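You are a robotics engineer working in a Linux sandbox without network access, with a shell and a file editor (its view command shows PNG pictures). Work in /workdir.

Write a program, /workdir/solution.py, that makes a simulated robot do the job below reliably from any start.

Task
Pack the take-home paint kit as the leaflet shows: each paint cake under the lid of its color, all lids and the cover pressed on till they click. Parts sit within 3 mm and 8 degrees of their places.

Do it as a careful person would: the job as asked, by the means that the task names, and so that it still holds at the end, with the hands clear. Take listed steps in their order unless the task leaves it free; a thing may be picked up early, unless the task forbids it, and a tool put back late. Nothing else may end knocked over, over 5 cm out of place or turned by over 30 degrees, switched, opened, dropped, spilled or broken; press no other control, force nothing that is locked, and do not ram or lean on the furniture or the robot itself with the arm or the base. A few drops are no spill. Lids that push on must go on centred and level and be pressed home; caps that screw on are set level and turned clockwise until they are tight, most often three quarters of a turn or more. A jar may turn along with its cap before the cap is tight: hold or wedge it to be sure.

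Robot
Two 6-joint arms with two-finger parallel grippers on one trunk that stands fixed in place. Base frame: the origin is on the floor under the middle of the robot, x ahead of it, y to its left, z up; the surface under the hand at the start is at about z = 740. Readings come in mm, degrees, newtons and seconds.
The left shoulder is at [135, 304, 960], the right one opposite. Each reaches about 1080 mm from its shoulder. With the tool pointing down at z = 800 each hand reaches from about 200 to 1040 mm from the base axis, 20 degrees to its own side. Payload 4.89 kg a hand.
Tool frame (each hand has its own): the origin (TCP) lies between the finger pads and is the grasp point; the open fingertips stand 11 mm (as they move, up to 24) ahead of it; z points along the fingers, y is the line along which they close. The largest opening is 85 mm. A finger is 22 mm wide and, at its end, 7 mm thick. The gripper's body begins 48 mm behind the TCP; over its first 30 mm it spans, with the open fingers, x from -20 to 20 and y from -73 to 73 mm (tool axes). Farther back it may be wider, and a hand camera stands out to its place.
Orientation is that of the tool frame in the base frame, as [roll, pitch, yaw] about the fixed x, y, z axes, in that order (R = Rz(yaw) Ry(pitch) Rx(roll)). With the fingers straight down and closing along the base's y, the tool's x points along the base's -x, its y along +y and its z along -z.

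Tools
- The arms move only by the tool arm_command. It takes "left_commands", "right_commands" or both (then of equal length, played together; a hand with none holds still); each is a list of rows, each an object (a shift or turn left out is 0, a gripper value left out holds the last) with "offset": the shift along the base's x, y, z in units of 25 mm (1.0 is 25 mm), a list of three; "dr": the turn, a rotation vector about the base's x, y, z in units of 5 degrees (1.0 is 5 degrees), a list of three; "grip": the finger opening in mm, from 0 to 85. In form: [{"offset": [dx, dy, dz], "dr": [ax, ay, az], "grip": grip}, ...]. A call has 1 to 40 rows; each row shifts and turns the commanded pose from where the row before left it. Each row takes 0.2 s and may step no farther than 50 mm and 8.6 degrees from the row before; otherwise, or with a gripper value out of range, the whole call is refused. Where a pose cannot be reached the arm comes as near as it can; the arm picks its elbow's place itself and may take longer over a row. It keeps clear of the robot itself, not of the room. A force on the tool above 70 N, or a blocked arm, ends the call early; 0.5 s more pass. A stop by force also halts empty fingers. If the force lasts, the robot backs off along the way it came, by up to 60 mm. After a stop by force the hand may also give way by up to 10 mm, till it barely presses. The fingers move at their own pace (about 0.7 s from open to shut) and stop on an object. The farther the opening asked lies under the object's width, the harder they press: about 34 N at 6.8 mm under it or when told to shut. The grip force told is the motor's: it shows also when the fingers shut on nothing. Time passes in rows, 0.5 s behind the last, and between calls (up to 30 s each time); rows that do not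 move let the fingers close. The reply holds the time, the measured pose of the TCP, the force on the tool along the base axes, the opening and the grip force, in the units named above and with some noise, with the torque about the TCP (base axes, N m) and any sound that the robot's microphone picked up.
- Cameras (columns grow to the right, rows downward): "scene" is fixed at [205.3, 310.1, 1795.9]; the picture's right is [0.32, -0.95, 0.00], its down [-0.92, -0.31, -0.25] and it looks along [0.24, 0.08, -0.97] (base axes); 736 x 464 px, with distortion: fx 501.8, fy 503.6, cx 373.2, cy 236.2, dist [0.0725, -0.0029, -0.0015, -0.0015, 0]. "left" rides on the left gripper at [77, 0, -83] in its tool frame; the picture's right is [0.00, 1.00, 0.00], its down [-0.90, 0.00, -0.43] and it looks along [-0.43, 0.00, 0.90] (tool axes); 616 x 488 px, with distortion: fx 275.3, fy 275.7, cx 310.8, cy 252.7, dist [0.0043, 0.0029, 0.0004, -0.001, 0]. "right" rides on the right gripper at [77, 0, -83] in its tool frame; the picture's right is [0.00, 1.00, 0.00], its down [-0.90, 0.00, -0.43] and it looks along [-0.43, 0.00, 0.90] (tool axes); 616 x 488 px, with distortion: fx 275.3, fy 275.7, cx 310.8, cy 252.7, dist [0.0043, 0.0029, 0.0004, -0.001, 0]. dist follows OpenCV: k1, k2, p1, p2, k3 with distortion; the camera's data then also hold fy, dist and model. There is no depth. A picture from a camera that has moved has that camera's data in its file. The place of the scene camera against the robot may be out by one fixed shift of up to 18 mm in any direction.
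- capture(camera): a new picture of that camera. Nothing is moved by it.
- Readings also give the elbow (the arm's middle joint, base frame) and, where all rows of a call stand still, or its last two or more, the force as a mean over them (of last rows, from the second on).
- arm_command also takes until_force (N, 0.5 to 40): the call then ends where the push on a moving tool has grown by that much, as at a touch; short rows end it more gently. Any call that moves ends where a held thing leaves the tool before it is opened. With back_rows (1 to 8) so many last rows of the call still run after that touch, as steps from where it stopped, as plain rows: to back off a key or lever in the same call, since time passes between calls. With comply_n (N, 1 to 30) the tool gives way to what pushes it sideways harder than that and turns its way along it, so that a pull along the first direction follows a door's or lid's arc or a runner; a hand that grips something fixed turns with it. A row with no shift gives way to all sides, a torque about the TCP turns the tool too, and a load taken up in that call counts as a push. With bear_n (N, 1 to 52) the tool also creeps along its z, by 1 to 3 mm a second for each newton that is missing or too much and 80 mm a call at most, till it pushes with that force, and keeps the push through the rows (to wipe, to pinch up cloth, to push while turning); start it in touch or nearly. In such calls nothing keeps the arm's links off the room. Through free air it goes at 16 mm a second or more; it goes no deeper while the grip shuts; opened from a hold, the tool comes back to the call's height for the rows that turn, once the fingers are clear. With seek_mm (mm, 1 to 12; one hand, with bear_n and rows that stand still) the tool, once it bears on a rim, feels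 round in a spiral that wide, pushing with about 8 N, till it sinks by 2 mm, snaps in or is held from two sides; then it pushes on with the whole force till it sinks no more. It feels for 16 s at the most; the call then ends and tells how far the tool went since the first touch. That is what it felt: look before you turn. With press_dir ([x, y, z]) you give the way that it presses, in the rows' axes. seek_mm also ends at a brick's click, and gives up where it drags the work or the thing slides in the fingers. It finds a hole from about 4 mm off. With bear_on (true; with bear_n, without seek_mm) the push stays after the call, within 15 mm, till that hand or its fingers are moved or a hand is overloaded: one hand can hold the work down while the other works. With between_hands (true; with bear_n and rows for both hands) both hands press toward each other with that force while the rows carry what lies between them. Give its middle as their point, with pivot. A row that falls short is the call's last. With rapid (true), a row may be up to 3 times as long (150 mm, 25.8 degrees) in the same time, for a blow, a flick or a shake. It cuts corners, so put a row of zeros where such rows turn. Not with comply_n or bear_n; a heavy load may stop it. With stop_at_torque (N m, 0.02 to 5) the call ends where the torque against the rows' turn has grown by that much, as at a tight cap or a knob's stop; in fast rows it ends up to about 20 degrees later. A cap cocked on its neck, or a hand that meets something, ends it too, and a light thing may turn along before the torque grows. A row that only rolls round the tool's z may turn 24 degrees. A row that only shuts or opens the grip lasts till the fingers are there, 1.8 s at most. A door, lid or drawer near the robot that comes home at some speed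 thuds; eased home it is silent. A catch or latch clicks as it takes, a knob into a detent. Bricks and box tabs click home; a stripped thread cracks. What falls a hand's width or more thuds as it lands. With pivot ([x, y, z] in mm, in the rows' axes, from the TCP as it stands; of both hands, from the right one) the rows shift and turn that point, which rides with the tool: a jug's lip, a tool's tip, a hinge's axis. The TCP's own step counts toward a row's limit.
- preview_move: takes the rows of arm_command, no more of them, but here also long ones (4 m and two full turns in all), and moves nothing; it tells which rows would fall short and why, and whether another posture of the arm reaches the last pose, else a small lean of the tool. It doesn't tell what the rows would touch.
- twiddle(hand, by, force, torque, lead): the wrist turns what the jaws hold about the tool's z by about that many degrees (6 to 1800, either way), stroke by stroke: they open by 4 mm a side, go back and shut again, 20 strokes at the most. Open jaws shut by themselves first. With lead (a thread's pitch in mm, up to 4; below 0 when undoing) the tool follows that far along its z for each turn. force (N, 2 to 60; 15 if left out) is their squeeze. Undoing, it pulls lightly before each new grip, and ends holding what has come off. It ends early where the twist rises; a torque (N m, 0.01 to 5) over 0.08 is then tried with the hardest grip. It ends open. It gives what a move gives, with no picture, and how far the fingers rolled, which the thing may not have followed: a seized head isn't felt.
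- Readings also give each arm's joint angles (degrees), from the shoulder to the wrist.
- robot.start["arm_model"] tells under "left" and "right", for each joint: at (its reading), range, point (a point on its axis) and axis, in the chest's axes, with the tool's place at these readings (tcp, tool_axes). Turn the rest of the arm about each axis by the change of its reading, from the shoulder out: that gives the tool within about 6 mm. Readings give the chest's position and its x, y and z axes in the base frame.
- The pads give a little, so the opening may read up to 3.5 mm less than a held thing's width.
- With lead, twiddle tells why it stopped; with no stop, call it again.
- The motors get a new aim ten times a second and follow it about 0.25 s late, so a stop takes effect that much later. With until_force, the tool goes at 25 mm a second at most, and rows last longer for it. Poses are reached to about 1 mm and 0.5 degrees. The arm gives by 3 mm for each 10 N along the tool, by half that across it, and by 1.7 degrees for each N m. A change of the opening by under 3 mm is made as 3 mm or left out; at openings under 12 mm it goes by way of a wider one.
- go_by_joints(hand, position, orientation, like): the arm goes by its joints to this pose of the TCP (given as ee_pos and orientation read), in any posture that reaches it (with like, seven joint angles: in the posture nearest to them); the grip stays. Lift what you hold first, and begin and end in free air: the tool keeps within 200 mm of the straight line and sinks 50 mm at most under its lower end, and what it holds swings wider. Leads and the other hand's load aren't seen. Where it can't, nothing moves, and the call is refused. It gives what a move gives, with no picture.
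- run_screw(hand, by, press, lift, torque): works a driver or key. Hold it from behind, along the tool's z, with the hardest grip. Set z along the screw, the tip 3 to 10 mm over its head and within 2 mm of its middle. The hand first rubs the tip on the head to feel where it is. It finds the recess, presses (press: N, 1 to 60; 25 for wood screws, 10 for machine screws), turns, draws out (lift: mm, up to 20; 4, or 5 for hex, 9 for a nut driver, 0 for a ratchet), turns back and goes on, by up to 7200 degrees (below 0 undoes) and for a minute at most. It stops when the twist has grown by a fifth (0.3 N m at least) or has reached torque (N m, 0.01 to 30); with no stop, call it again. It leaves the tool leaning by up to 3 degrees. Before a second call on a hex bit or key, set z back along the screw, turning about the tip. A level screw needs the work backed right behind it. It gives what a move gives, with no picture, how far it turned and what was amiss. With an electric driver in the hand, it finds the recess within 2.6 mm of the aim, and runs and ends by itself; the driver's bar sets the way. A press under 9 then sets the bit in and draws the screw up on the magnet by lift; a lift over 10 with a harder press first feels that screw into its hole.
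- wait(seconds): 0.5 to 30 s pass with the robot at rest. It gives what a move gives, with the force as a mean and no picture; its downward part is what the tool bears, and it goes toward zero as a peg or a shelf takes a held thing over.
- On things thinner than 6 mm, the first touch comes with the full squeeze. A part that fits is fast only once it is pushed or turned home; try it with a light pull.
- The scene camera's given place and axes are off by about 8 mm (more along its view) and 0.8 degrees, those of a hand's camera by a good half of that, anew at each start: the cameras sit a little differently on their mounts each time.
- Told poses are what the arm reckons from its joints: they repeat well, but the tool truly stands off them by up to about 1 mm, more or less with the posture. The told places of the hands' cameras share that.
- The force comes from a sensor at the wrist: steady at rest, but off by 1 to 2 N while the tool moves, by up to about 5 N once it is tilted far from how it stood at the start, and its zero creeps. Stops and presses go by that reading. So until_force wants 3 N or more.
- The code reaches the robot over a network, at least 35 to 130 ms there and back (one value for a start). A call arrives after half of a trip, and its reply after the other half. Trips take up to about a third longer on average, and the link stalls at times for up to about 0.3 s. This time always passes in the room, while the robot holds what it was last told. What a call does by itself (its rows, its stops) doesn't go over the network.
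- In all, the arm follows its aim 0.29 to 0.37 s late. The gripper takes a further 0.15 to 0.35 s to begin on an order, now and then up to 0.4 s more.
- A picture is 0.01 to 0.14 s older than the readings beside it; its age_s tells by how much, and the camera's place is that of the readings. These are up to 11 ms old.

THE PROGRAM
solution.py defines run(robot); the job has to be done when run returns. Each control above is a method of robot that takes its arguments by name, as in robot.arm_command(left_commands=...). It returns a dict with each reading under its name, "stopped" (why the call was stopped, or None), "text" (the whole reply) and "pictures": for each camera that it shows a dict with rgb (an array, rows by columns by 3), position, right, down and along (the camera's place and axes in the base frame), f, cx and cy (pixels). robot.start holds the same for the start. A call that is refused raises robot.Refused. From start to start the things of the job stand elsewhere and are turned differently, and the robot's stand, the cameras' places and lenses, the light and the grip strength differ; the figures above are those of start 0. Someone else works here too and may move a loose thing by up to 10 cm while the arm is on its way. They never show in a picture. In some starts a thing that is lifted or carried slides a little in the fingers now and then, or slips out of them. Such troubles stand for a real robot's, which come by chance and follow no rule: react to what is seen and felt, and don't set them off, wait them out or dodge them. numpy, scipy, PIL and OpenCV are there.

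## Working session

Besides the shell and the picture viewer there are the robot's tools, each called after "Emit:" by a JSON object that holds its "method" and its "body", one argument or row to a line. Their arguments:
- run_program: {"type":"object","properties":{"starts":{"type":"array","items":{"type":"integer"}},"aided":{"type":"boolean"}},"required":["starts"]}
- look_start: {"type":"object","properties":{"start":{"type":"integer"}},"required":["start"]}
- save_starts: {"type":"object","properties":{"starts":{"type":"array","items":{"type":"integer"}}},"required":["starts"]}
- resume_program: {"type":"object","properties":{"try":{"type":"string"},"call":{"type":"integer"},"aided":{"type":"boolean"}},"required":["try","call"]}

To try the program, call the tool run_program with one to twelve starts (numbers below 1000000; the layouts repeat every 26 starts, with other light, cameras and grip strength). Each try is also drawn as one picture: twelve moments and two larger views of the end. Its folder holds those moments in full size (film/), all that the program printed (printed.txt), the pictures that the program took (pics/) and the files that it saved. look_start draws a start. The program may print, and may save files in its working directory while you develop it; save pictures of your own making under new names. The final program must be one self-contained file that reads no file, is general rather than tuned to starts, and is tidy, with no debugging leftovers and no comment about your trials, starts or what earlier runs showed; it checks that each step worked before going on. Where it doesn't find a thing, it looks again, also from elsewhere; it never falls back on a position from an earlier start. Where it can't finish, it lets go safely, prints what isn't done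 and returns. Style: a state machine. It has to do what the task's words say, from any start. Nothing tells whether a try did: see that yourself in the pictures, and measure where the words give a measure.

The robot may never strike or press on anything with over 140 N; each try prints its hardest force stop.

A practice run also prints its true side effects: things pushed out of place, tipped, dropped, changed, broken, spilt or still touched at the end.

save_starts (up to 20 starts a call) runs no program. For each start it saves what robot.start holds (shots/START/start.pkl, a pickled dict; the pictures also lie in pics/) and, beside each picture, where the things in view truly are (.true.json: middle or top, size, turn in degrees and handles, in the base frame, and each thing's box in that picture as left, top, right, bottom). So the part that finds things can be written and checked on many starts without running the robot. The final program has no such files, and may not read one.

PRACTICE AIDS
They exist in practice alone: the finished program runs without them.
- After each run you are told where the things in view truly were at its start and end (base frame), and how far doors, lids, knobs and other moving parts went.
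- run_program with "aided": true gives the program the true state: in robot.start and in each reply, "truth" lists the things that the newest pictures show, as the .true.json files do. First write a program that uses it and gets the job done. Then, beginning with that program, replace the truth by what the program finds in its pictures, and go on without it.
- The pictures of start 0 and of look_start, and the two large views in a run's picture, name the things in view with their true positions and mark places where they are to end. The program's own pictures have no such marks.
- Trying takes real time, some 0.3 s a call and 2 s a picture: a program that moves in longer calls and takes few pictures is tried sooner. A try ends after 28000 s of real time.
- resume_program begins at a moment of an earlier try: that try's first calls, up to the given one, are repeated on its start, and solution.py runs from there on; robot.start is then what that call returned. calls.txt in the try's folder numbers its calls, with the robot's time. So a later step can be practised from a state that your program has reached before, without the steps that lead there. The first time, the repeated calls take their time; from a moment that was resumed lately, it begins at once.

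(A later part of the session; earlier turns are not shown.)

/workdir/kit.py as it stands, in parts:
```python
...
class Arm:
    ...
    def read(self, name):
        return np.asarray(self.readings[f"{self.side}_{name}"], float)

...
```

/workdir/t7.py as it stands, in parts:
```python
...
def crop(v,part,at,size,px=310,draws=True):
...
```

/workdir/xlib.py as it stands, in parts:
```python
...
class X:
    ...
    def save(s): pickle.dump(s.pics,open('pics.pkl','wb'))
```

```bash
cd /workdir && wc -l src/*.py && cat src/h_states.py
```

```text
  134 src/a_base.py
  229 src/b_kit.py
  275 src/c_arm.py
  188 src/d_view.py
  245 src/e_fit.py
  197 src/f_plan.py
  181 src/g_job.py
  431 src/h_states.py
 1880 total

# ---------------------------------------------------------- the state machine

State = Enum("State", "FIND_TRAY CALIBRATE SURVEY TRACK CHOOSE FIND PLAN DRAG NUDGE AIM GRASP CARRY ALIGN "
                      "INSERT RELEASE VERIFY PRESS INSPECT RECOVER PUT_BACK DONE")

MOST_STEPS = 1000
MOST_SETBACKS = 10  # for each part
SEEN = 0.4  # the least share of a part's outline that has to agree with a picture
SURE = 0.62


class Job(Workplace):
    """Each state is a method that does one step, checks it and names the next state."""

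    def __init__(self, robot):
        super().__init__(robot)
        self.part = self.parts[0]
        self.move = None
        self.held = None  # the pose of the held part in the tool frame
        self.insertions = 0
        self.jolted = False  # whether the board may have shifted
        self.inspected = False

    def run(self):
        state, trouble, steps = State.FIND_TRAY, "it takes too many steps", 0
        while state is not State.DONE and steps < MOST_STEPS:
            steps += 1
            try:
                state = getattr(self, state.name.lower())()
            except (Setback, self.robot.Refused, np.linalg.LinAlgError) as setback:
                trouble = setback
                self.part.setbacks += 1
                state = State.RECOVER if self.part.setbacks <= MOST_SETBACKS else State.DONE
        self.finish(trouble)

    def find_tray(self):
        for views in filter(None, self.overviews()):
            matches = [spot_tray(view, np.array([650, 150]), 720, 4, np.arange(0, 360, 6)) for view in views]
            score, rough = max(matches, key=lambda match: match[0])
            if score < 0.7:
                continue
            self.home = min(self.arms, key=lambda arm: length(origin(rough) - arm.base))
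            self.take_over(self.home)
            for view in self.views([(origin(rough), 380, self.outward(origin(rough)), 0)]):
                yaws = heading(rough[:3, 0]) + np.add.outer((0, 180), np.arange(-8, 9, 2)).ravel()
                score, tray = spot_tray(view, origin(rough), 220, 2, yaws)
                if score > 0.6:
                    tray, marks = fit_tray(view, tray, np.array([9, 9, 9, 1, 1, 3]), (4, 3, 2))
                    if len(marks[0]) > 0.55 * len(EDGE_POINTS):
                        self.tray = pose(np.append(origin(tray)[:2], TABLE_Z - TABLE), heading(tray[:3, 0]) * Z)
                        self.leaflet = leaflet_stand(self.tray @ pose((145, 0, TABLE)), 320)
                        return State.CALIBRATE
        raise Setback("the tray is not to be seen")

    def calibrate(self):
        arm, views = self.arm, self.tray_views()
        arm.tray, mount = fit_mount(views, self.tray, self.packed())
        arm.lens = Lens(mount, white_balance(views, arm.tray, mount), calibrated=True)
        self.adopt(arm.tray)
        other = self.other(arm)
        if not other.lens.calibrated and length((origin(self.tray) - other.base)[:2]) < 1000:
            self.take_over(other)
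            return State.CALIBRATE
        return State.FIND if self.placed() else State.SURVEY

    def survey(self):
        self.take_over(self.home)
        loose, views = [part for part in self.parts if not part.done], []
        for x, distance in [(-30, 310), (-150, 260), (90, 260), (-30, 430)]:
            views += self.table_views(x, distance)
            self.leaflet = leaflet_stand(spot_leaflet(views, self.tray), LEAFLET_HALF)
            survey = self.search(views)
            for part in loose:
                part.at, part.sure = None if part.stand is None else self.tray @ part.stand, False
            for colour in COLOURS:
                group = [part for part in loose if part.colour == colour and part.at is None]
                for part, (at, agreement) in zip(group, group and survey.locate(group, self.placed())):
                    if agreement > SEEN:
                        part.at, part.sure = at, agreement > SURE and at[2, 2] > 0.999
            if len(self.placed()) == len(self.parts):
                break
        if self.part.at is None:
            self.part.setbacks += MOST_SETBACKS // 3
            raise Setback("it is not to be seen")
        return State.CHOOSE

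    def track(self):
        """See whether the board has shifted, and the tray with it."""
        self.take_over(self.nearest_arm(origin(self.tray)))
        centre, self.jolted = origin(self.tray), False
        for view in self.views([(centre, 250, self.outward(centre), 0)]):
            _, rough = spot_tray(view, centre, 250, 1.5, heading(self.tray[:3, 0]) + np.arange(-12, 13, 1.5))
            hiding = [hull for part in self.placed(self.cover) for hull in part.hulls(part.at)]
            starts = [shifted(at, (centre[2] - at[2, 3]) * Z) for at in (self.tray, rough) if at is not None]
            fits = [fit_tray(view, start, (3, 3, 0.01, 0.01, 0.01, 1), (4, 3, 2, 2), hiding) for start in starts]
            tray, marks = max(fits, key=lambda fit: len(fit[1][0]))
            if len(marks[0]) > 100 and length(gap(self.tray, tray) * (1, 1, 1, 2, 2, 2)) > 1.5:
                for arm in self.arms:
                    arm.tray = None if arm.tray is None else tray @ np.linalg.inv(self.tray) @ arm.tray
                self.adopt(tray)
        return State.FIND

    def choose(self):
        left = [part for part in self.parts if not part.done]
        if not left:
            return State.DONE
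        self.part = left[0]
        if self.part.setbacks > MOST_SETBACKS:
            raise Setback("it cannot be brought to its place")
        return State.INSPECT if len(left) == 1 and not self.inspected else State.FIND

    def find(self):
        """Look closely at a part unless it is known to stand upright on level ground."""
        part = self.part
        if self.jolted:
            return State.TRACK
        if part.at is None:
            return State.SURVEY
        if part.sure:
            return State.PLAN
        self.take_over(self.nearest_arm(origin(part.at)))
        for _ in range(3):
            views = self.close_views(part)
            survey = self.search(views)
            at, agreement = max(survey.refine(part, part.at), *survey.locate([part], self.placed(part)),
                                key=lambda fit: fit[1])
            if agreement < SEEN:
                break
            near = length(origin(at) - origin(part.at)) < 20
            facing_its_ends = at[2, 2] > 0.97 or angle(at[:3, 2], part.at[:3, 2]) % 155 < 25
            part.at = at
            if near and facing_its_ends:
                part.at, part.sure = right_way_round(part, survey.sights, at), True
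                return State.PLAN
        part.at = part.stand = None
        raise Setback("it is no longer where it was")

    def plan(self):
        if self.fits(self.part, self.part.at) and (self.part.snapped or not self.part.click):
            return State.VERIFY
        if self.part is self.cover:
            self.take_over(self.nearest_arm(origin(self.cover.at)))
            if best_drag(self.arm, self.cover, self.ground(self.arm, self.cover)):
                return State.DRAG
        move = self.next_move(self.part)
        if move is None:
            return State.NUDGE
        if move.arm is not self.arm:
            self.take_over(move.arm)
            return State.PLAN if self.arm.lens.calibrated else State.CALIBRATE
        self.part, self.move = move.part, move
        return State.AIM if self.part.sure else State.FIND

    def hover(self, tool, terrain, load=None, asides=(0,)):
        """Travel to the lowest free pose over a tool pose, if possible with a step aside for a better view."""
        self.arm.aimed = tool
        for rise, aside in product(HOVER + np.array([0, 15, 35, 60]), asides):
            above = withdrawn(tool, rise)
            poses = np.array([above, shifted(above, -aside * unit(tool[:3, 0] * (1, 1, 0)))])
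            if (self.arm.reaches(poses, 2) & self.arm.roams(poses, terrain, load)).all():
                return self.arm.travel(poses[1], terrain, load)
        raise Setback("there is no room above it")

    def touch(self, aside=0):
        """Put the shut fingertips lightly on top of the current part."""
        part, arm = self.part, self.arm
        height = part.peak()[2]
        tool = fingertips_on(arm, origin(part.at) + aside + height * Z, self.ground(arm, part))
        arm.grip = 0.0
        self.hover(tool, self.airway(arm))
        arm.go(shifted(tool, 8 * Z))
        if not arm.go(shifted(tool, -(height + 8) * Z), 2, until_force=4)["stopped"]:
            raise Setback("the fingers did not meet it")

    def drag(self):
        """Draw the cover nearer by its handle."""
        part, arm = self.part, self.arm
        tool, target = best_drag(arm, part, self.ground(arm, part))
        arm.grip = WIDE
        self.hover(tool, self.airway(arm))
        self.close_on(tool, part.holds[0].width)
        if arm.squeezes:
            arm.go(shifted(arm.tool, origin(target) - origin(part.at) + 1.5 * Z), 5, until_force=12)
            part.at = target
        arm.set_grip(arm.opening + 20)
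        arm.go(withdrawn(arm.tool, HOVER), 15)
        part.sure = False
        return self.detour()

    def nudge(self):
        """With the fingertips on top of it, roll or push a part that cannot be taken toward free room."""
        part = self.part
        self.take_over(self.nearest_arm(origin(part.at)))
        arm, self.jolted = self.arm, True
        ways = ways_out(arm, part, self.ground(arm, part))
        way = ways[part.nudges // 2 % len(ways)]
        part.nudges += 1
        self.touch(-3 * way)
        arm.go(shifted(arm.tool, 30 * way), 1.5, bear_n=6, press_dir=[0, 0, -1])
        arm.go(shifted(arm.tool, HOVER * Z), 15)
        part.at, part.sure = shifted(part.at, 15 * way), False
        return self.detour()

    def detour(self):
        """Count a move that did not bring the part to its place."""
        self.part.setbacks += 1
        return State.CHOOSE

    def aim(self):
        """Look at the part once more from right above it."""
        part, move = self.part, self.move
        self.arm.grip = move.opening
        self.hover(move.source @ move.grasp, self.airway(self.arm))
        view, hidden = sight = self.sight(self.arm.look(), part, move.source)
        if sample(hidden, view.project(place(move.source, part.pieces[0].points)), 1).mean() > 0.5:
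            return State.GRASP  # from here it cannot be told from what is behind it
        doubt = (2, 2, 0.05, 0.05, 0.05, 3) if levelled(part, part.at, 0.5) is not None else (1, 1, 0.5, 1, 1, 1)
        at, agreement = fit_part(part, [sight], move.source, doubt, (6, 3, 2, 2))
        if agreement < SEEN or length(origin(at) - origin(move.source)) > 4:
            raise Setback("it is not where it was")
        if at[2, 2] > 0.7 and right_way_round(part, [sight], at) is not at:
            part.at = part.reversed(at)
            return State.PLAN
        part.at = move.source = at
        return State.GRASP

    def close_on(self, tool, width):
        """Go gently down to a tool pose and squeeze a thing there; returns where the tool stood."""
        arm, near = self.arm, withdrawn(tool, 28)
        stopped = arm.follow(np.concatenate([line(arm.tool, near, 5), line(near, tool, 5)]), until_force=5)["stopped"]
        if length(origin(tool) - origin(arm.tool)) > 3.5:
            raise Setback("the fingers met something")
        if stopped:
            arm.go(withdrawn(arm.tool, 1))
        tool = arm.tool
        arm.set_grip(width - SQUEEZE)
        return tool

    def grasp(self):
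        part, move, arm = self.part, self.move, self.arm
        held = np.linalg.inv(self.close_on(move.source @ move.grasp, move.width)) @ move.source
        held[1, 3] = np.linalg.inv(move.grasp)[1, 3]  # the fingers centre it
        if not arm.squeezes or abs(arm.opening - move.width + 0.5) > (2.2 if move.final else 4):
            raise Setback("the fingers did not close on it")
        self.held, self.insertions, part.stand = held, 0, None
        self.inspected &= part is self.cover
        if arm.go(withdrawn(arm.tool, HOVER), 20)["stopped"]:
            raise Setback("it did not come up with the fingers")
        return State.CARRY

    def carry(self):
        self.check_hold()
        load = place(self.held, self.part.shell)
        self.hover(self.move.target @ np.linalg.inv(self.held), self.airway(self.arm, self.part), load, (35, 0))
        self.check_hold()
        return State.ALIGN

    def holding(self):
        return self.held is not None and self.arm.squeezes

    def check_hold(self):
        if not self.holding():
            raise Setback("it slipped out of the fingers")

    def align(self):
        """Measure in one picture both how the part sits in the hand and where its place is."""
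        part, move, view = self.part, self.move, self.arm.look()
        axes = np.kron(np.eye(2), view.tool[:3, :3])
        firm, slid, twisted = (0.5, 0.7, 0.4, 1, 1, 1), (4, 0.7, 4, 1, 1, 1), (5, 1.5, 5, 5, 12, 5)
        doubts = [axes @ np.diag(np.square(doubt)) @ axes.T for doubt in (firm, slid, twisted)]
        expected = view.tool @ self.held
        at, agreement = fit_expected(part, [self.sight(view, part, expected)], expected, doubts)
        if agreement > SEEN:
            self.held = np.linalg.inv(view.tool) @ at
        elif move.final and agreement < SEEN / 2:
            raise Setback("it has shifted in the fingers")
        if move.final:
            hiding = part.hulls(at)[:1 if part is self.cover else None]
            hiding += [hull for other in self.placed(part, self.cover) for hull in other.hulls(other.at)]
            tray, _ = fit_tray(view, self.tray, np.array([1.5, 1.5, 0.25, 0.1, 0.1, 0.4]), (4, 2, 2), hiding)
            seats = shifted(tray @ part.goal, part.drop * Z) @ part.spins()
            move.target = seats[length(gap(move.target, seats)[:, 3:]).argmin()]
        return State.INSERT

    def insert(self):
        """Lower the part until it touches, and check by the depth that it went in."""
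        part, move, arm = self.part, self.move, self.arm
        seat = move.target @ np.linalg.inv(self.held)
        rim = (part.entry - part.drop) * move.final

        def height():
            return arm.tool[2, 3] - seat[2, 3]

        self.insertions += 1
        part.snapped = arm.clicked = False
        arm.go(shifted(seat, height() * Z))
        if not arm.go(shifted(seat, (rim + 4) * Z), 5, until_force=6)["stopped"]:
            if move.final and part.drop:
                for aside in np.outer((0, 1, -1, 2, -2), move.target[:3, 2]):
                    if aside.any():
                        arm.go(shifted(seat, aside + (rim + 4) * Z))
                    if not arm.go(shifted(seat, aside), 2, until_force=3.5)["stopped"] or height() < 1.5:
                        break
            else:
                arm.go(shifted(seat, -4 * Z), 2, until_force=5)
                if move.final and height() > rim / 2:
                    arm.send(np.zeros((3, 6)), bear_n=10, seek_mm=3, press_dir=[0, 0, -1])
        self.check_hold()
        if height() < (rim / 2 if move.final else 15):
            return State.RELEASE
        arm.go(shifted(arm.tool, HOVER * Z), 20)
        if self.insertions > 3:
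            raise Setback("it does not go in")
        return State.CARRY

    def release(self):
        part, move, arm = self.part, self.move, self.arm
        arm.set_grip(move.release)
        part.at, part.sure, self.held = shifted(move.target, -part.drop * move.final * Z), False, None
        arm.go(withdrawn(arm.tool, HOVER), 15)
        return State.VERIFY if move.final else self.detour()

    def in_place(self, part, views):
        """Whether pictures show a part in its place; if not, note where it seems to be."""
        sights = [self.sight(view, part, part.at) for view in views]
        doubts = (0.7, 0.7, 0.6, 1.5, 1.5, 1.5), (4, 4, 4, 1.5, 1.5, 1.5), (4, 4, 4, 12, 12, 12)
        at, agreement = fit_expected(part, sights, part.at, doubts, self.tray)
        at = right_way_round(part, sights, at)
        if agreement > 0.3 and self.fits(part, at):
            return True
        part.at, part.sure = at, False
        return False

    def snapped(self):
        """Whether the current part has been heard to click home."""
        self.part.snapped |= self.arm.clicked
        self.arm.clicked = False
        return self.part.snapped

    def verify(self):
        part = self.part
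        if not self.snapped() and not self.in_place(part, [self.arm.look()]):
            part.at = self.goal(part)
            if not self.in_place(part, self.close_views(part)):
                raise Setback("it does not sit right")
        if part.click and not self.snapped():
            return State.PRESS
        part.done = True
        return State.CHOOSE

    def press(self):
        """Press a lid or the cover home with the shut fingertips."""
        part, arm = self.part, self.arm
        self.touch()
        for more in (0, 8, 16):
            if not self.snapped():
                arm.send(np.zeros((3, 6)), bear_n=part.click + more, press_dir=[0, 0, -1])
        arm.go(shifted(arm.tool, HOVER * Z))
        if not self.snapped():
            raise Setback("it did not click")
        part.done = True
        return State.CHOOSE

    def inspect(self):
        """Before the cover goes on, see that all else is still in its place."""
        self.take_over(self.home)
        self.track()
        centre = origin(self.tray)
        views = self.views([(centre, 200, self.outward(centre) + swing, 0) for swing in (-70, 0, 70)])
        for part in self.parts[:-1]:
            lidded = any(other.click and other.done and other.colour == part.colour for other in self.parts[:-1])
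            if (part.click or not lidded) and not self.in_place(part, views):
                part.done = False
                part.setbacks += 1
        self.inspected = True
        return State.CHOOSE

    def recover(self):
        """Get the hand clear after a setback, and go on from what it holds."""
        part, arm = self.part, self.arm
        arm.failures.append(arm.aimed)
        arm.send(np.zeros((3, 6)))
        if self.held is not None and not self.holding():
            part.at, self.held = arm.tool @ self.held, None
            part.at[2, 3] = self.ground(arm, part).height(origin(part.at)) + part.depth(part.at)
        if self.held is None and arm.squeezes:
            arm.set_grip(arm.opening + 8)
        if arm.tool[2, 3] < TABLE_Z + 90:
            arm.go(withdrawn(arm.tool, HOVER), 15)
        part.sure, self.jolted = False, True
        if self.held is not None:
            return State.PUT_BACK
        if self.tray is None or not self.home.lens.calibrated:
            self.tray, self.jolted = None, False
            return State.FIND_TRAY
        return State.FIND

    def put_back(self):
        """Aim the held part at a free spot, or else at where it came from."""
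        part, move, arm = self.part, self.move, self.arm
        terrain = self.ground(arm, part)
        move.target, move.final, self.insertions = move.source, False, 0
        for up in part.stances[:3] + [move.source[2, :3]]:
            targets = resting_places(part, up, self.tray, terrain, [arm])
            costs, releases = stations(arm, targets @ np.linalg.inv(self.held), move.width, (9, 4), terrain)
            if np.isfinite(costs).any():
                move.target, move.release = targets[costs.argmin()], releases[costs.argmin()]
                break
        return State.CARRY

    def finish(self, trouble):
        """Let go of what is held, clear the hands and tell what is not done."""
        arm = self.arm
        with suppress(Setback, self.robot.Refused):
            if self.holding():
                arm.go(shifted(arm.tool, (TABLE_Z - arm.tool[2, 3]) * Z), 4, until_force=4)
            if arm.squeezes:
                arm.set_grip(arm.opening + 8)
            if arm.tool[2, 3] < TABLE_Z + 90:
                arm.go(withdrawn(arm.tool, HOVER), 15)
            self.park(arm)
        left = [part.name for part in self.parts if not part.done]
        if left:
            print(f"Stopped at the {self.part.name}: {trouble}. Not done: {', '.join(left)}.")
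        else:
            print("The paint kit is packed.")


def run(robot):
    Job(robot).run()
```

```bash
cd /workdir && python - <<'E'
from PIL import Image, ImageDraw
import glob
runs=sorted(glob.glob('runs/031_*'))
im=Image.open(runs[0]+'/film.png'); print(im.size)
fr=sorted(glob.glob(runs[0]+'/film/*')); print(Image.open(fr[-1]).size)
for r in runs:
    print(r, sorted(glob.glob(r+'/film/*'))[-1], len(open(r+'/calls.txt').read().splitlines()))
E
```

```text
(1280, 1000)
(640, 400)
runs/031_start1040 runs/031_start1040/film/11_721s.png 416
runs/031_start130010 runs/031_start130010/film/11_844s.png 479
runs/031_start13005 runs/031_start13005/film/11_740s.png 416
runs/031_start20782 runs/031_start20782/film/11_650s.png 369
runs/031_start2315 runs/031_start2315/film/11_753s.png 419
runs/031_start260011 runs/031_start260011/film/11_791s.png 467
runs/031_start39007 runs/031_start39007/film/11_762s.png 421
runs/031_start520012 runs/031_start520012/film/11_610s.png 355
runs/031_start52016 runs/031_start52016/film/11_725s.png 419
runs/031_start5748 runs/031_start5748/film/11_705s.png 402
runs/031_start780013 runs/031_start780013/film/11_696s.png 390
runs/031_start78009 runs/031_start78009/film/11_850s.png 465
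```

View /workdir/runs/031_start78009/film.png

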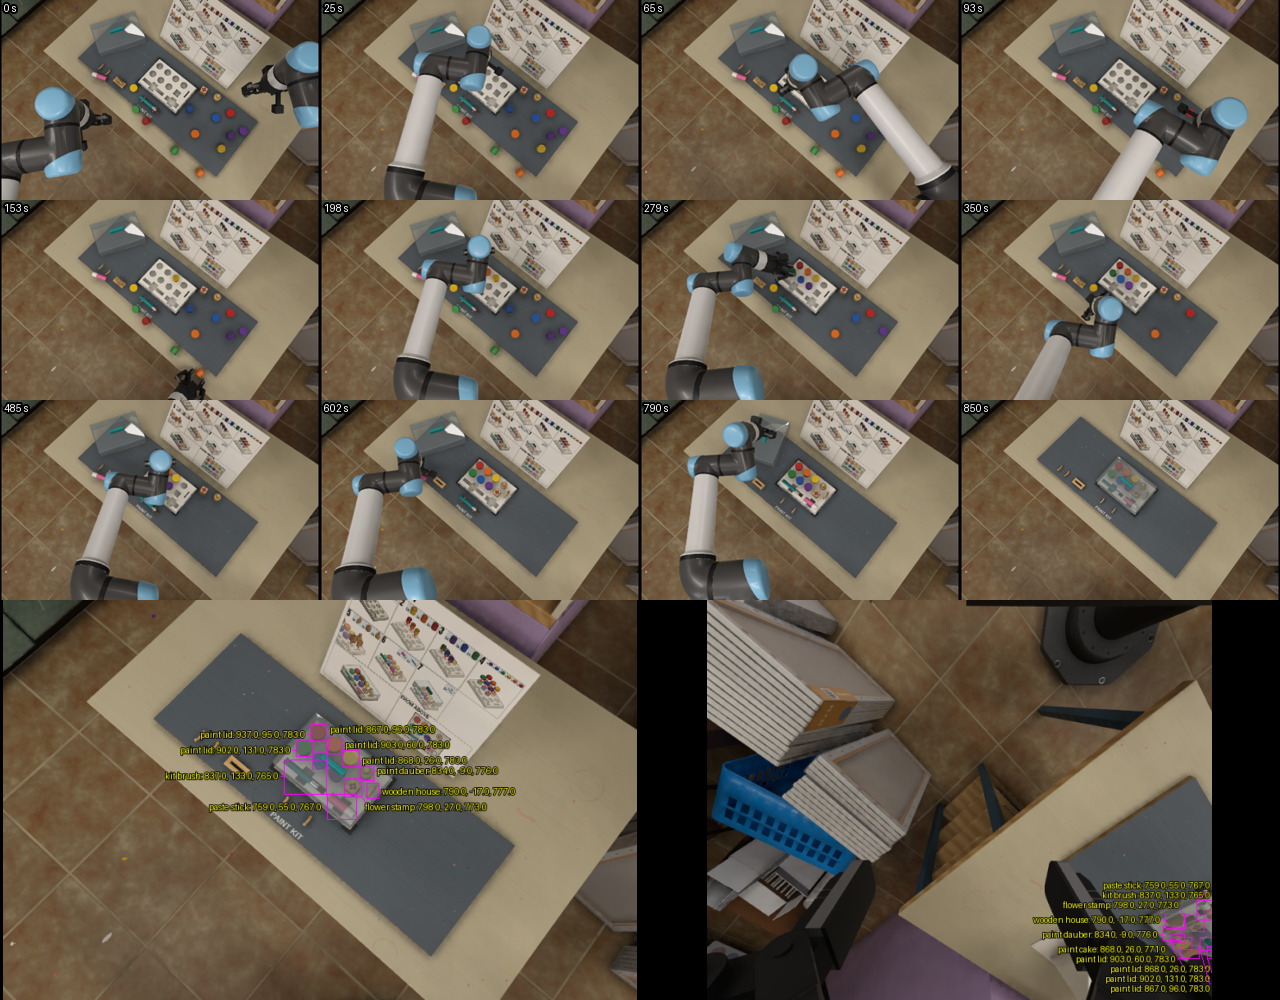

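```bash
cd /workdir && python - <<'E'
from PIL import Image, ImageDraw
import glob
runs=sorted(glob.glob('runs/031_*'))
W=Image.new('RGB',(4*400,3*300))
for i,r in enumerate(runs):
    f=sorted(glob.glob(r+'/film/*'))[-1]
    im=Image.open(f).convert('RGB')
    import numpy as np
    a=np.asarray(im).astype(float)
    # find saturated cluster nearest centre
    c=im.crop((200,60,480,270)).resize((400,300),Image.LANCZOS)
    ImageDraw.Draw(c).text((3,3),r[5:],fill='yellow')
    W.paste(c,((i%4)*400,(i//4)*300))
W.save('v/ends.png')
E
tail -75 runs/031_start78009/calls.txt | cut -c1-200
```

```text
391 711.1 s arm_command
392 711.3 s capture
393 714.7 s arm_command
394 714.8 s capture
395 715.7 s capture
396 718.5 s arm_command
397 718.6 s capture
398 721.5 s arm_command
399 721.6 s capture
400 724.4 s arm_command
401 724.5 s capture
402 727.3 s arm_command
403 727.5 s capture
404 734.0 s arm_command
405 734.0 s capture
406 737.4 s arm_command
407 737.5 s capture
408 740.9 s arm_command
409 741.1 s capture
410 742.0 s capture
411 748.0 s arm_command
412 748.1 s capture
413 751.5 s arm_command
414 751.6 s capture
415 755.0 s arm_command
416 755.1 s capture
417 758.8 s arm_command
418 761.6 s arm_command
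419 763.6 s arm_command
420 767.2 s arm_command
421 769.0 s arm_command
422 770.5 s arm_command
423 773.5 s arm_command
424 773.6 s capture
425 776.6 s arm_command
426 776.7 s capture
427 780.1 s arm_command
428 780.2 s capture
429 786.2 s arm_command
430 786.2 s capture
431 789.6 s arm_command
432 789.7 s capture
433 792.7 s arm_command
434 792.8 s capture
435 796.5 s arm_command
436 799.3 s arm_command
437 801.2 s arm_command
438 804.0 s arm_command
439 805.6 s arm_command
440 807.1 s arm_command
441 810.5 s arm_command
442 810.6 s capture
443 814.1 s arm_command
444 814.2 s capture
445 817.2 s arm_command
446 817.3 s capture
447 820.9 s arm_command
448 821.0 s capture
449 823.8 s arm_command
450 825.1 s arm_command
451 826.5 s arm_command
452 830.1 s arm_command
453 830.2 s capture
454 831.2 s arm_command
455 833.2 s arm_command
456 836.1 s arm_command
457 837.2 s arm_command
458 838.6 s arm_command
459 838.7 s capture
460 840.1 s arm_command
461 841.1 s arm_command
462 842.8 s arm_command
463 844.2 s arm_command
464 845.3 s arm_command
465 849.7 s arm_command
```

View /workdir/v/ends.png

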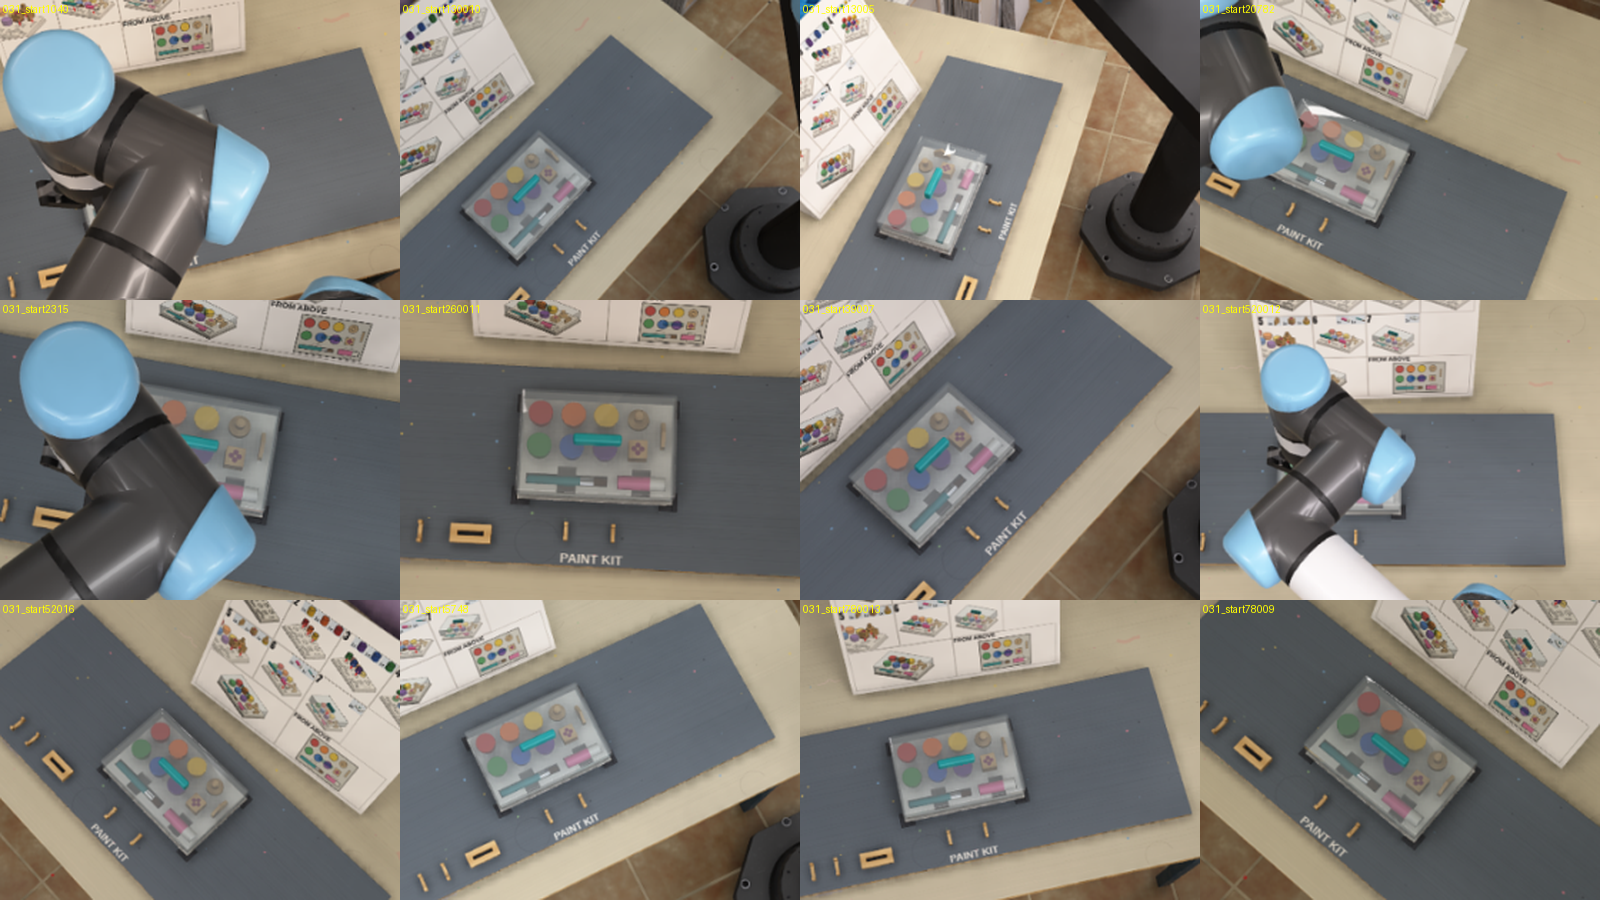

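```bash
cd /workdir && for r in 1040 2315 520012 20782 5748; do echo $r; tail -4 runs/031_start$r/calls.txt; ls runs/031_start$r/film | tail -2; done; cp solution.py solution_plain_031.py; rm -rf src_bak3; cp -r src src_bak3; cat build.py; cat src/g_job.py
```

```text
1040
413 716.6 s arm_command
414 717.8 s arm_command
415 718.9 s arm_command
416 721.0 s arm_command
10_644s.png
11_721s.png
2315
416 747.6 s arm_command
417 749.0 s arm_command
418 750.2 s arm_command
419 752.5 s arm_command
10_663s.png
11_753s.png
520012
352 604.7 s arm_command
353 605.9 s arm_command
354 607.0 s arm_command
355 610.4 s arm_command
10_494s.png
11_610s.png
20782
366 645.3 s arm_command
367 646.6 s arm_command
368 647.8 s arm_command
369 650.0 s arm_command
10_535s.png
11_650s.png
5748
399 698.1 s arm_command
400 699.4 s arm_command
401 700.6 s arm_command
402 704.8 s arm_command
10_574s.png
11_705s.png
import sys,glob
parts=sorted(glob.glob('/workdir/src/*.py'))
src=''.join(open(p).read() for p in parts).rstrip('\n')+'\n'
open('/workdir/kit.py','w').write(src)
tail=''.join('\n'+open('/workdir/tails/'+t+'.py').read() for t in sys.argv[1:])
open('/workdir/solution.py','w').write(src+tail)

# ------------------------------------------------------------- the workplace

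class Workplace:
    """The arms, and what is known of the things on the table."""

    def __init__(self, robot):
        readings = dict(robot.start)
        self.robot = robot
        self.arms = [Arm(robot, side, readings) for side in ("left", "right")]
        self.arm = self.home = self.arms[0]  # the working arm, and the one nearest to the tray
        self.tray = None
        self.leaflet = []  # convex pieces that enclose it
        self.parts = kit()
        self.cover = self.parts[-1]

    def other(self, arm):
        return self.arms[arm is self.arms[0]]

    def goal(self, part):
        return self.tray @ part.goal

    def fits(self, part, at):
        """Whether a pose of a part counts as its place."""
        shift, turn = part.error(at, self.goal(part))
        return shift < 3 and turn < 8

    def placed(self, *without):
        """The parts whose place is known."""
        return [part for part in self.parts if part.at is not None and part not in without]

    def packed(self):
        """Convex pieces of the parts that are in the tray."""
        return [hull for part in self.parts if part.done for hull in part.hulls(part.at)]

    def obstacles(self, arm, idle_hand, *without):
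        """Convex pieces that an arm has to keep off."""
        def column(foot, radius, top):
            return rings((radius, 0), (radius, top), sides=12) + foot * (1, 1, 0)

        idle_arm = np.concatenate([column(self.other(arm).base, 250, 1500), column(origin(idle_hand), 115, 1500)])
        pieces = [TRUNK, column(arm.base, 85, 1050), idle_arm]
        if self.tray is not None:
            pieces += [place(self.tray, piece) for piece in FIXTURES + STANDS] + self.leaflet
        return pieces + [hull for part in self.placed(*without) for hull in part.hulls(part.at)]

    def ground(self, arm, *without):
        """The terrain for picking up and putting down."""
        table = TABLE_Z if self.tray is None else origin(self.tray)[2] + TABLE
        return Terrain(self.obstacles(arm, self.other(arm).park, *without), table)

    def airway(self, arm, *without):
        """The terrain for travelling: it leaves room for things that are not yet seen or have been moved."""
        level = 1010 if self.tray is None else 825 if self.cover.at is None else origin(self.tray)[2] + 22
        return Terrain(self.obstacles(arm, self.other(arm).tool, *without), level)

    def adopt(self, tray):
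        """Go over to another estimate of the tray's pose, and take the parts along."""
        for part in self.placed():
            part.at = tray @ np.linalg.inv(self.tray) @ part.at
        self.tray = tray

    def park(self, arm):
        if length(origin(arm.tool) - origin(arm.park)) > 50:
            arm.travel(arm.park, self.airway(arm))

    def take_over(self, arm):
        """Make this the working arm, with the other one out of its way."""
        self.park(self.other(arm))
        self.arm = arm
        if arm.tray is not None:
            self.adopt(arm.tray)

    def nearest_arm(self, point):
        """The working arm, unless the point is far out for it and nearer to the other one."""
        return min((arm for arm in self.arms if arm.lens.calibrated),
                   key=lambda arm: max(900, length(point - arm.base)) + (arm is not self.arm))

    def outward(self, point):
        return heading(point - self.arm.base)

    def views(self, stops):
        """Pictures from the working arm, for each (point, distance, facing, slant) that it can get to."""
        terrain, views = self.airway(self.arm), []
        self.arm.grip = WIDE
        for point, distance, facing, slant in stops:
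            tool = self.arm.vantage(point, distance, facing, terrain, slant)
            if tool is not None:
                self.arm.travel(tool, terrain)
                views.append(self.arm.look())
        return views

    def overviews(self):
        """Ever more pictures of the table, from ever more places."""
        yield [View(picture, Lens()) for picture in self.robot.start["pictures"].values()]
        for arm in self.arms:
            self.park(arm)
        yield [View(self.robot.capture(camera="scene")["pictures"]["scene"], Lens())]
        for arm, (x, y) in product(self.arms, [(520, 500), (750, 100), (750, 500), (500, 100)]):
            self.take_over(arm)
            point = place(arm.mirror, np.array([[x, y, TABLE_Z]]))[0]
            yield self.views([(point, 420, self.outward(point), 0)])

    def tray_views(self):
        centre = origin(self.tray)
        facing = self.outward(centre)
        stops = [(-80, 250, 0, 0), (0, 190, -80, 0), (0, 220, -150, 0), (0, 160, 0, 0), (0, 220, 0, 25),
                 (0, 190, 80, 0), (0, 220, 150, 0), (80, 250, 0, 0)]
        return self.views([(centre + aside * compass(facing + 90), distance, facing + swing, slant)
                           for aside, distance, swing, slant in stops])

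    def table_views(self, x, distance):
        """Pictures along the board and back, on a line at x in the tray frame."""
        points = place(self.tray, np.array([[x, y, BOARD] for y in (-330, -110, 110, 330)]))
        along = heading(self.tray[:3, 1])
        return self.views([(point, distance, along, 0) for point in points]
                          + [(point, distance, along + 180, 0) for point in points[::-1]])

    def close_views(self, part):
        """Pictures of a part from three sides, two of which face along its axis."""
        axis = part.at[:3, 2] if abs(part.at[2, 2]) < 0.97 else part.at[:3, 1]
        centre = origin(part.at)
        across = min(heading(axis) + np.array([-90, 90]), key=lambda way: angle(compass(way), centre - self.arm.base))
        return self.views([(centre, 165, across + swing, 25) for swing in (-90, 0, 90)])

    def search(self, views):
        if not views:
            raise Setback("the camera cannot get near it")
        return Survey(views, self.tray, self.leaflet, self.packed())

    def sight(self, view, part, at):
        """A picture with a mask of the things that hide a part or look like it."""
        eye = origin(view.camera)
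        others = [other for other in self.placed(part, self.cover) if other.colour == part.colour
                  or length(origin(other.at) - eye) < length(origin(at) - eye) - 5]
        stands = [place(self.tray, stand) for stand in STANDS]
        return view, view.hidden(stands + [hull for other in others for hull in other.hulls(other.at)])

    def buried(self, part):
        """Whether another loose part lies on this one."""
        higher = [hull for other in self.placed(part) if not other.done and other.at[2, 3] > part.at[2, 3] + 3
                  for hull in other.hulls(other.at)]
        return Terrain(higher, 0).height(place(part.at, 0.7 * part.shell)).max() > 0

    def direct_move(self, part, arm):
        """A move straight to the part's place in the tray, or None."""
        beneath = [other for other in self.parts if other.done and part.click and other.colour == part.colour]
        targets = shifted(self.goal(part), part.drop * Z) @ part.spins()
        move = best_move(arm, part, proper_grips(part, firm=True), targets, self.ground(arm, part, *beneath))
        return move and replace(move, final=True)

    def side_move(self, part, arm, rough=False):
        """A move to a free spot of the board, the right way up if that can be done, or None."""
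        terrain = self.ground(arm, part)
        grips = rough_grips(part) if rough else proper_grips(part)
        for rank, up in enumerate(part.stances[:3] + [part.at[2, :3]]):
            targets = resting_places(part, up, self.tray, terrain, {arm, self.home})
            move = best_move(arm, part, grips, targets, terrain)
            if move:
                return replace(move, cost=move.cost + 12 * rank)
        return None

    def next_move(self, part):
        """The best move for a part or else for a neighbour that is in the way, or None."""
        arms, moves = (self.arm, self.other(self.arm)), []
        options = [(self.direct_move, 0), (self.side_move, 12)] * (not self.buried(part))
        for (plan, detour), arm in product(options, arms):
            extra = detour + (arm is not self.arm) * (2 if arm.lens.calibrated else 30)
            if not moves or cheapest(moves).cost > extra + 5:
                move = plan(part, arm)
                moves += [replace(move, cost=move.cost + extra)] if move else []
        if moves:
            return cheapest(moves)
        apart = {other: length(place(other.at, other.shell)[:, None] - place(part.at, part.shell)).min()
                 for other in self.placed(part) if not other.done}
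        near = [other for other in sorted(apart, key=apart.get) if apart[other] < 60]
        for (other, rough), arm in product([*product(near, [False]), *product([part] + near, [True])], arms):
            move = not self.buried(other) and self.side_move(other, arm, rough)
            if move:
                return move
        return None
```

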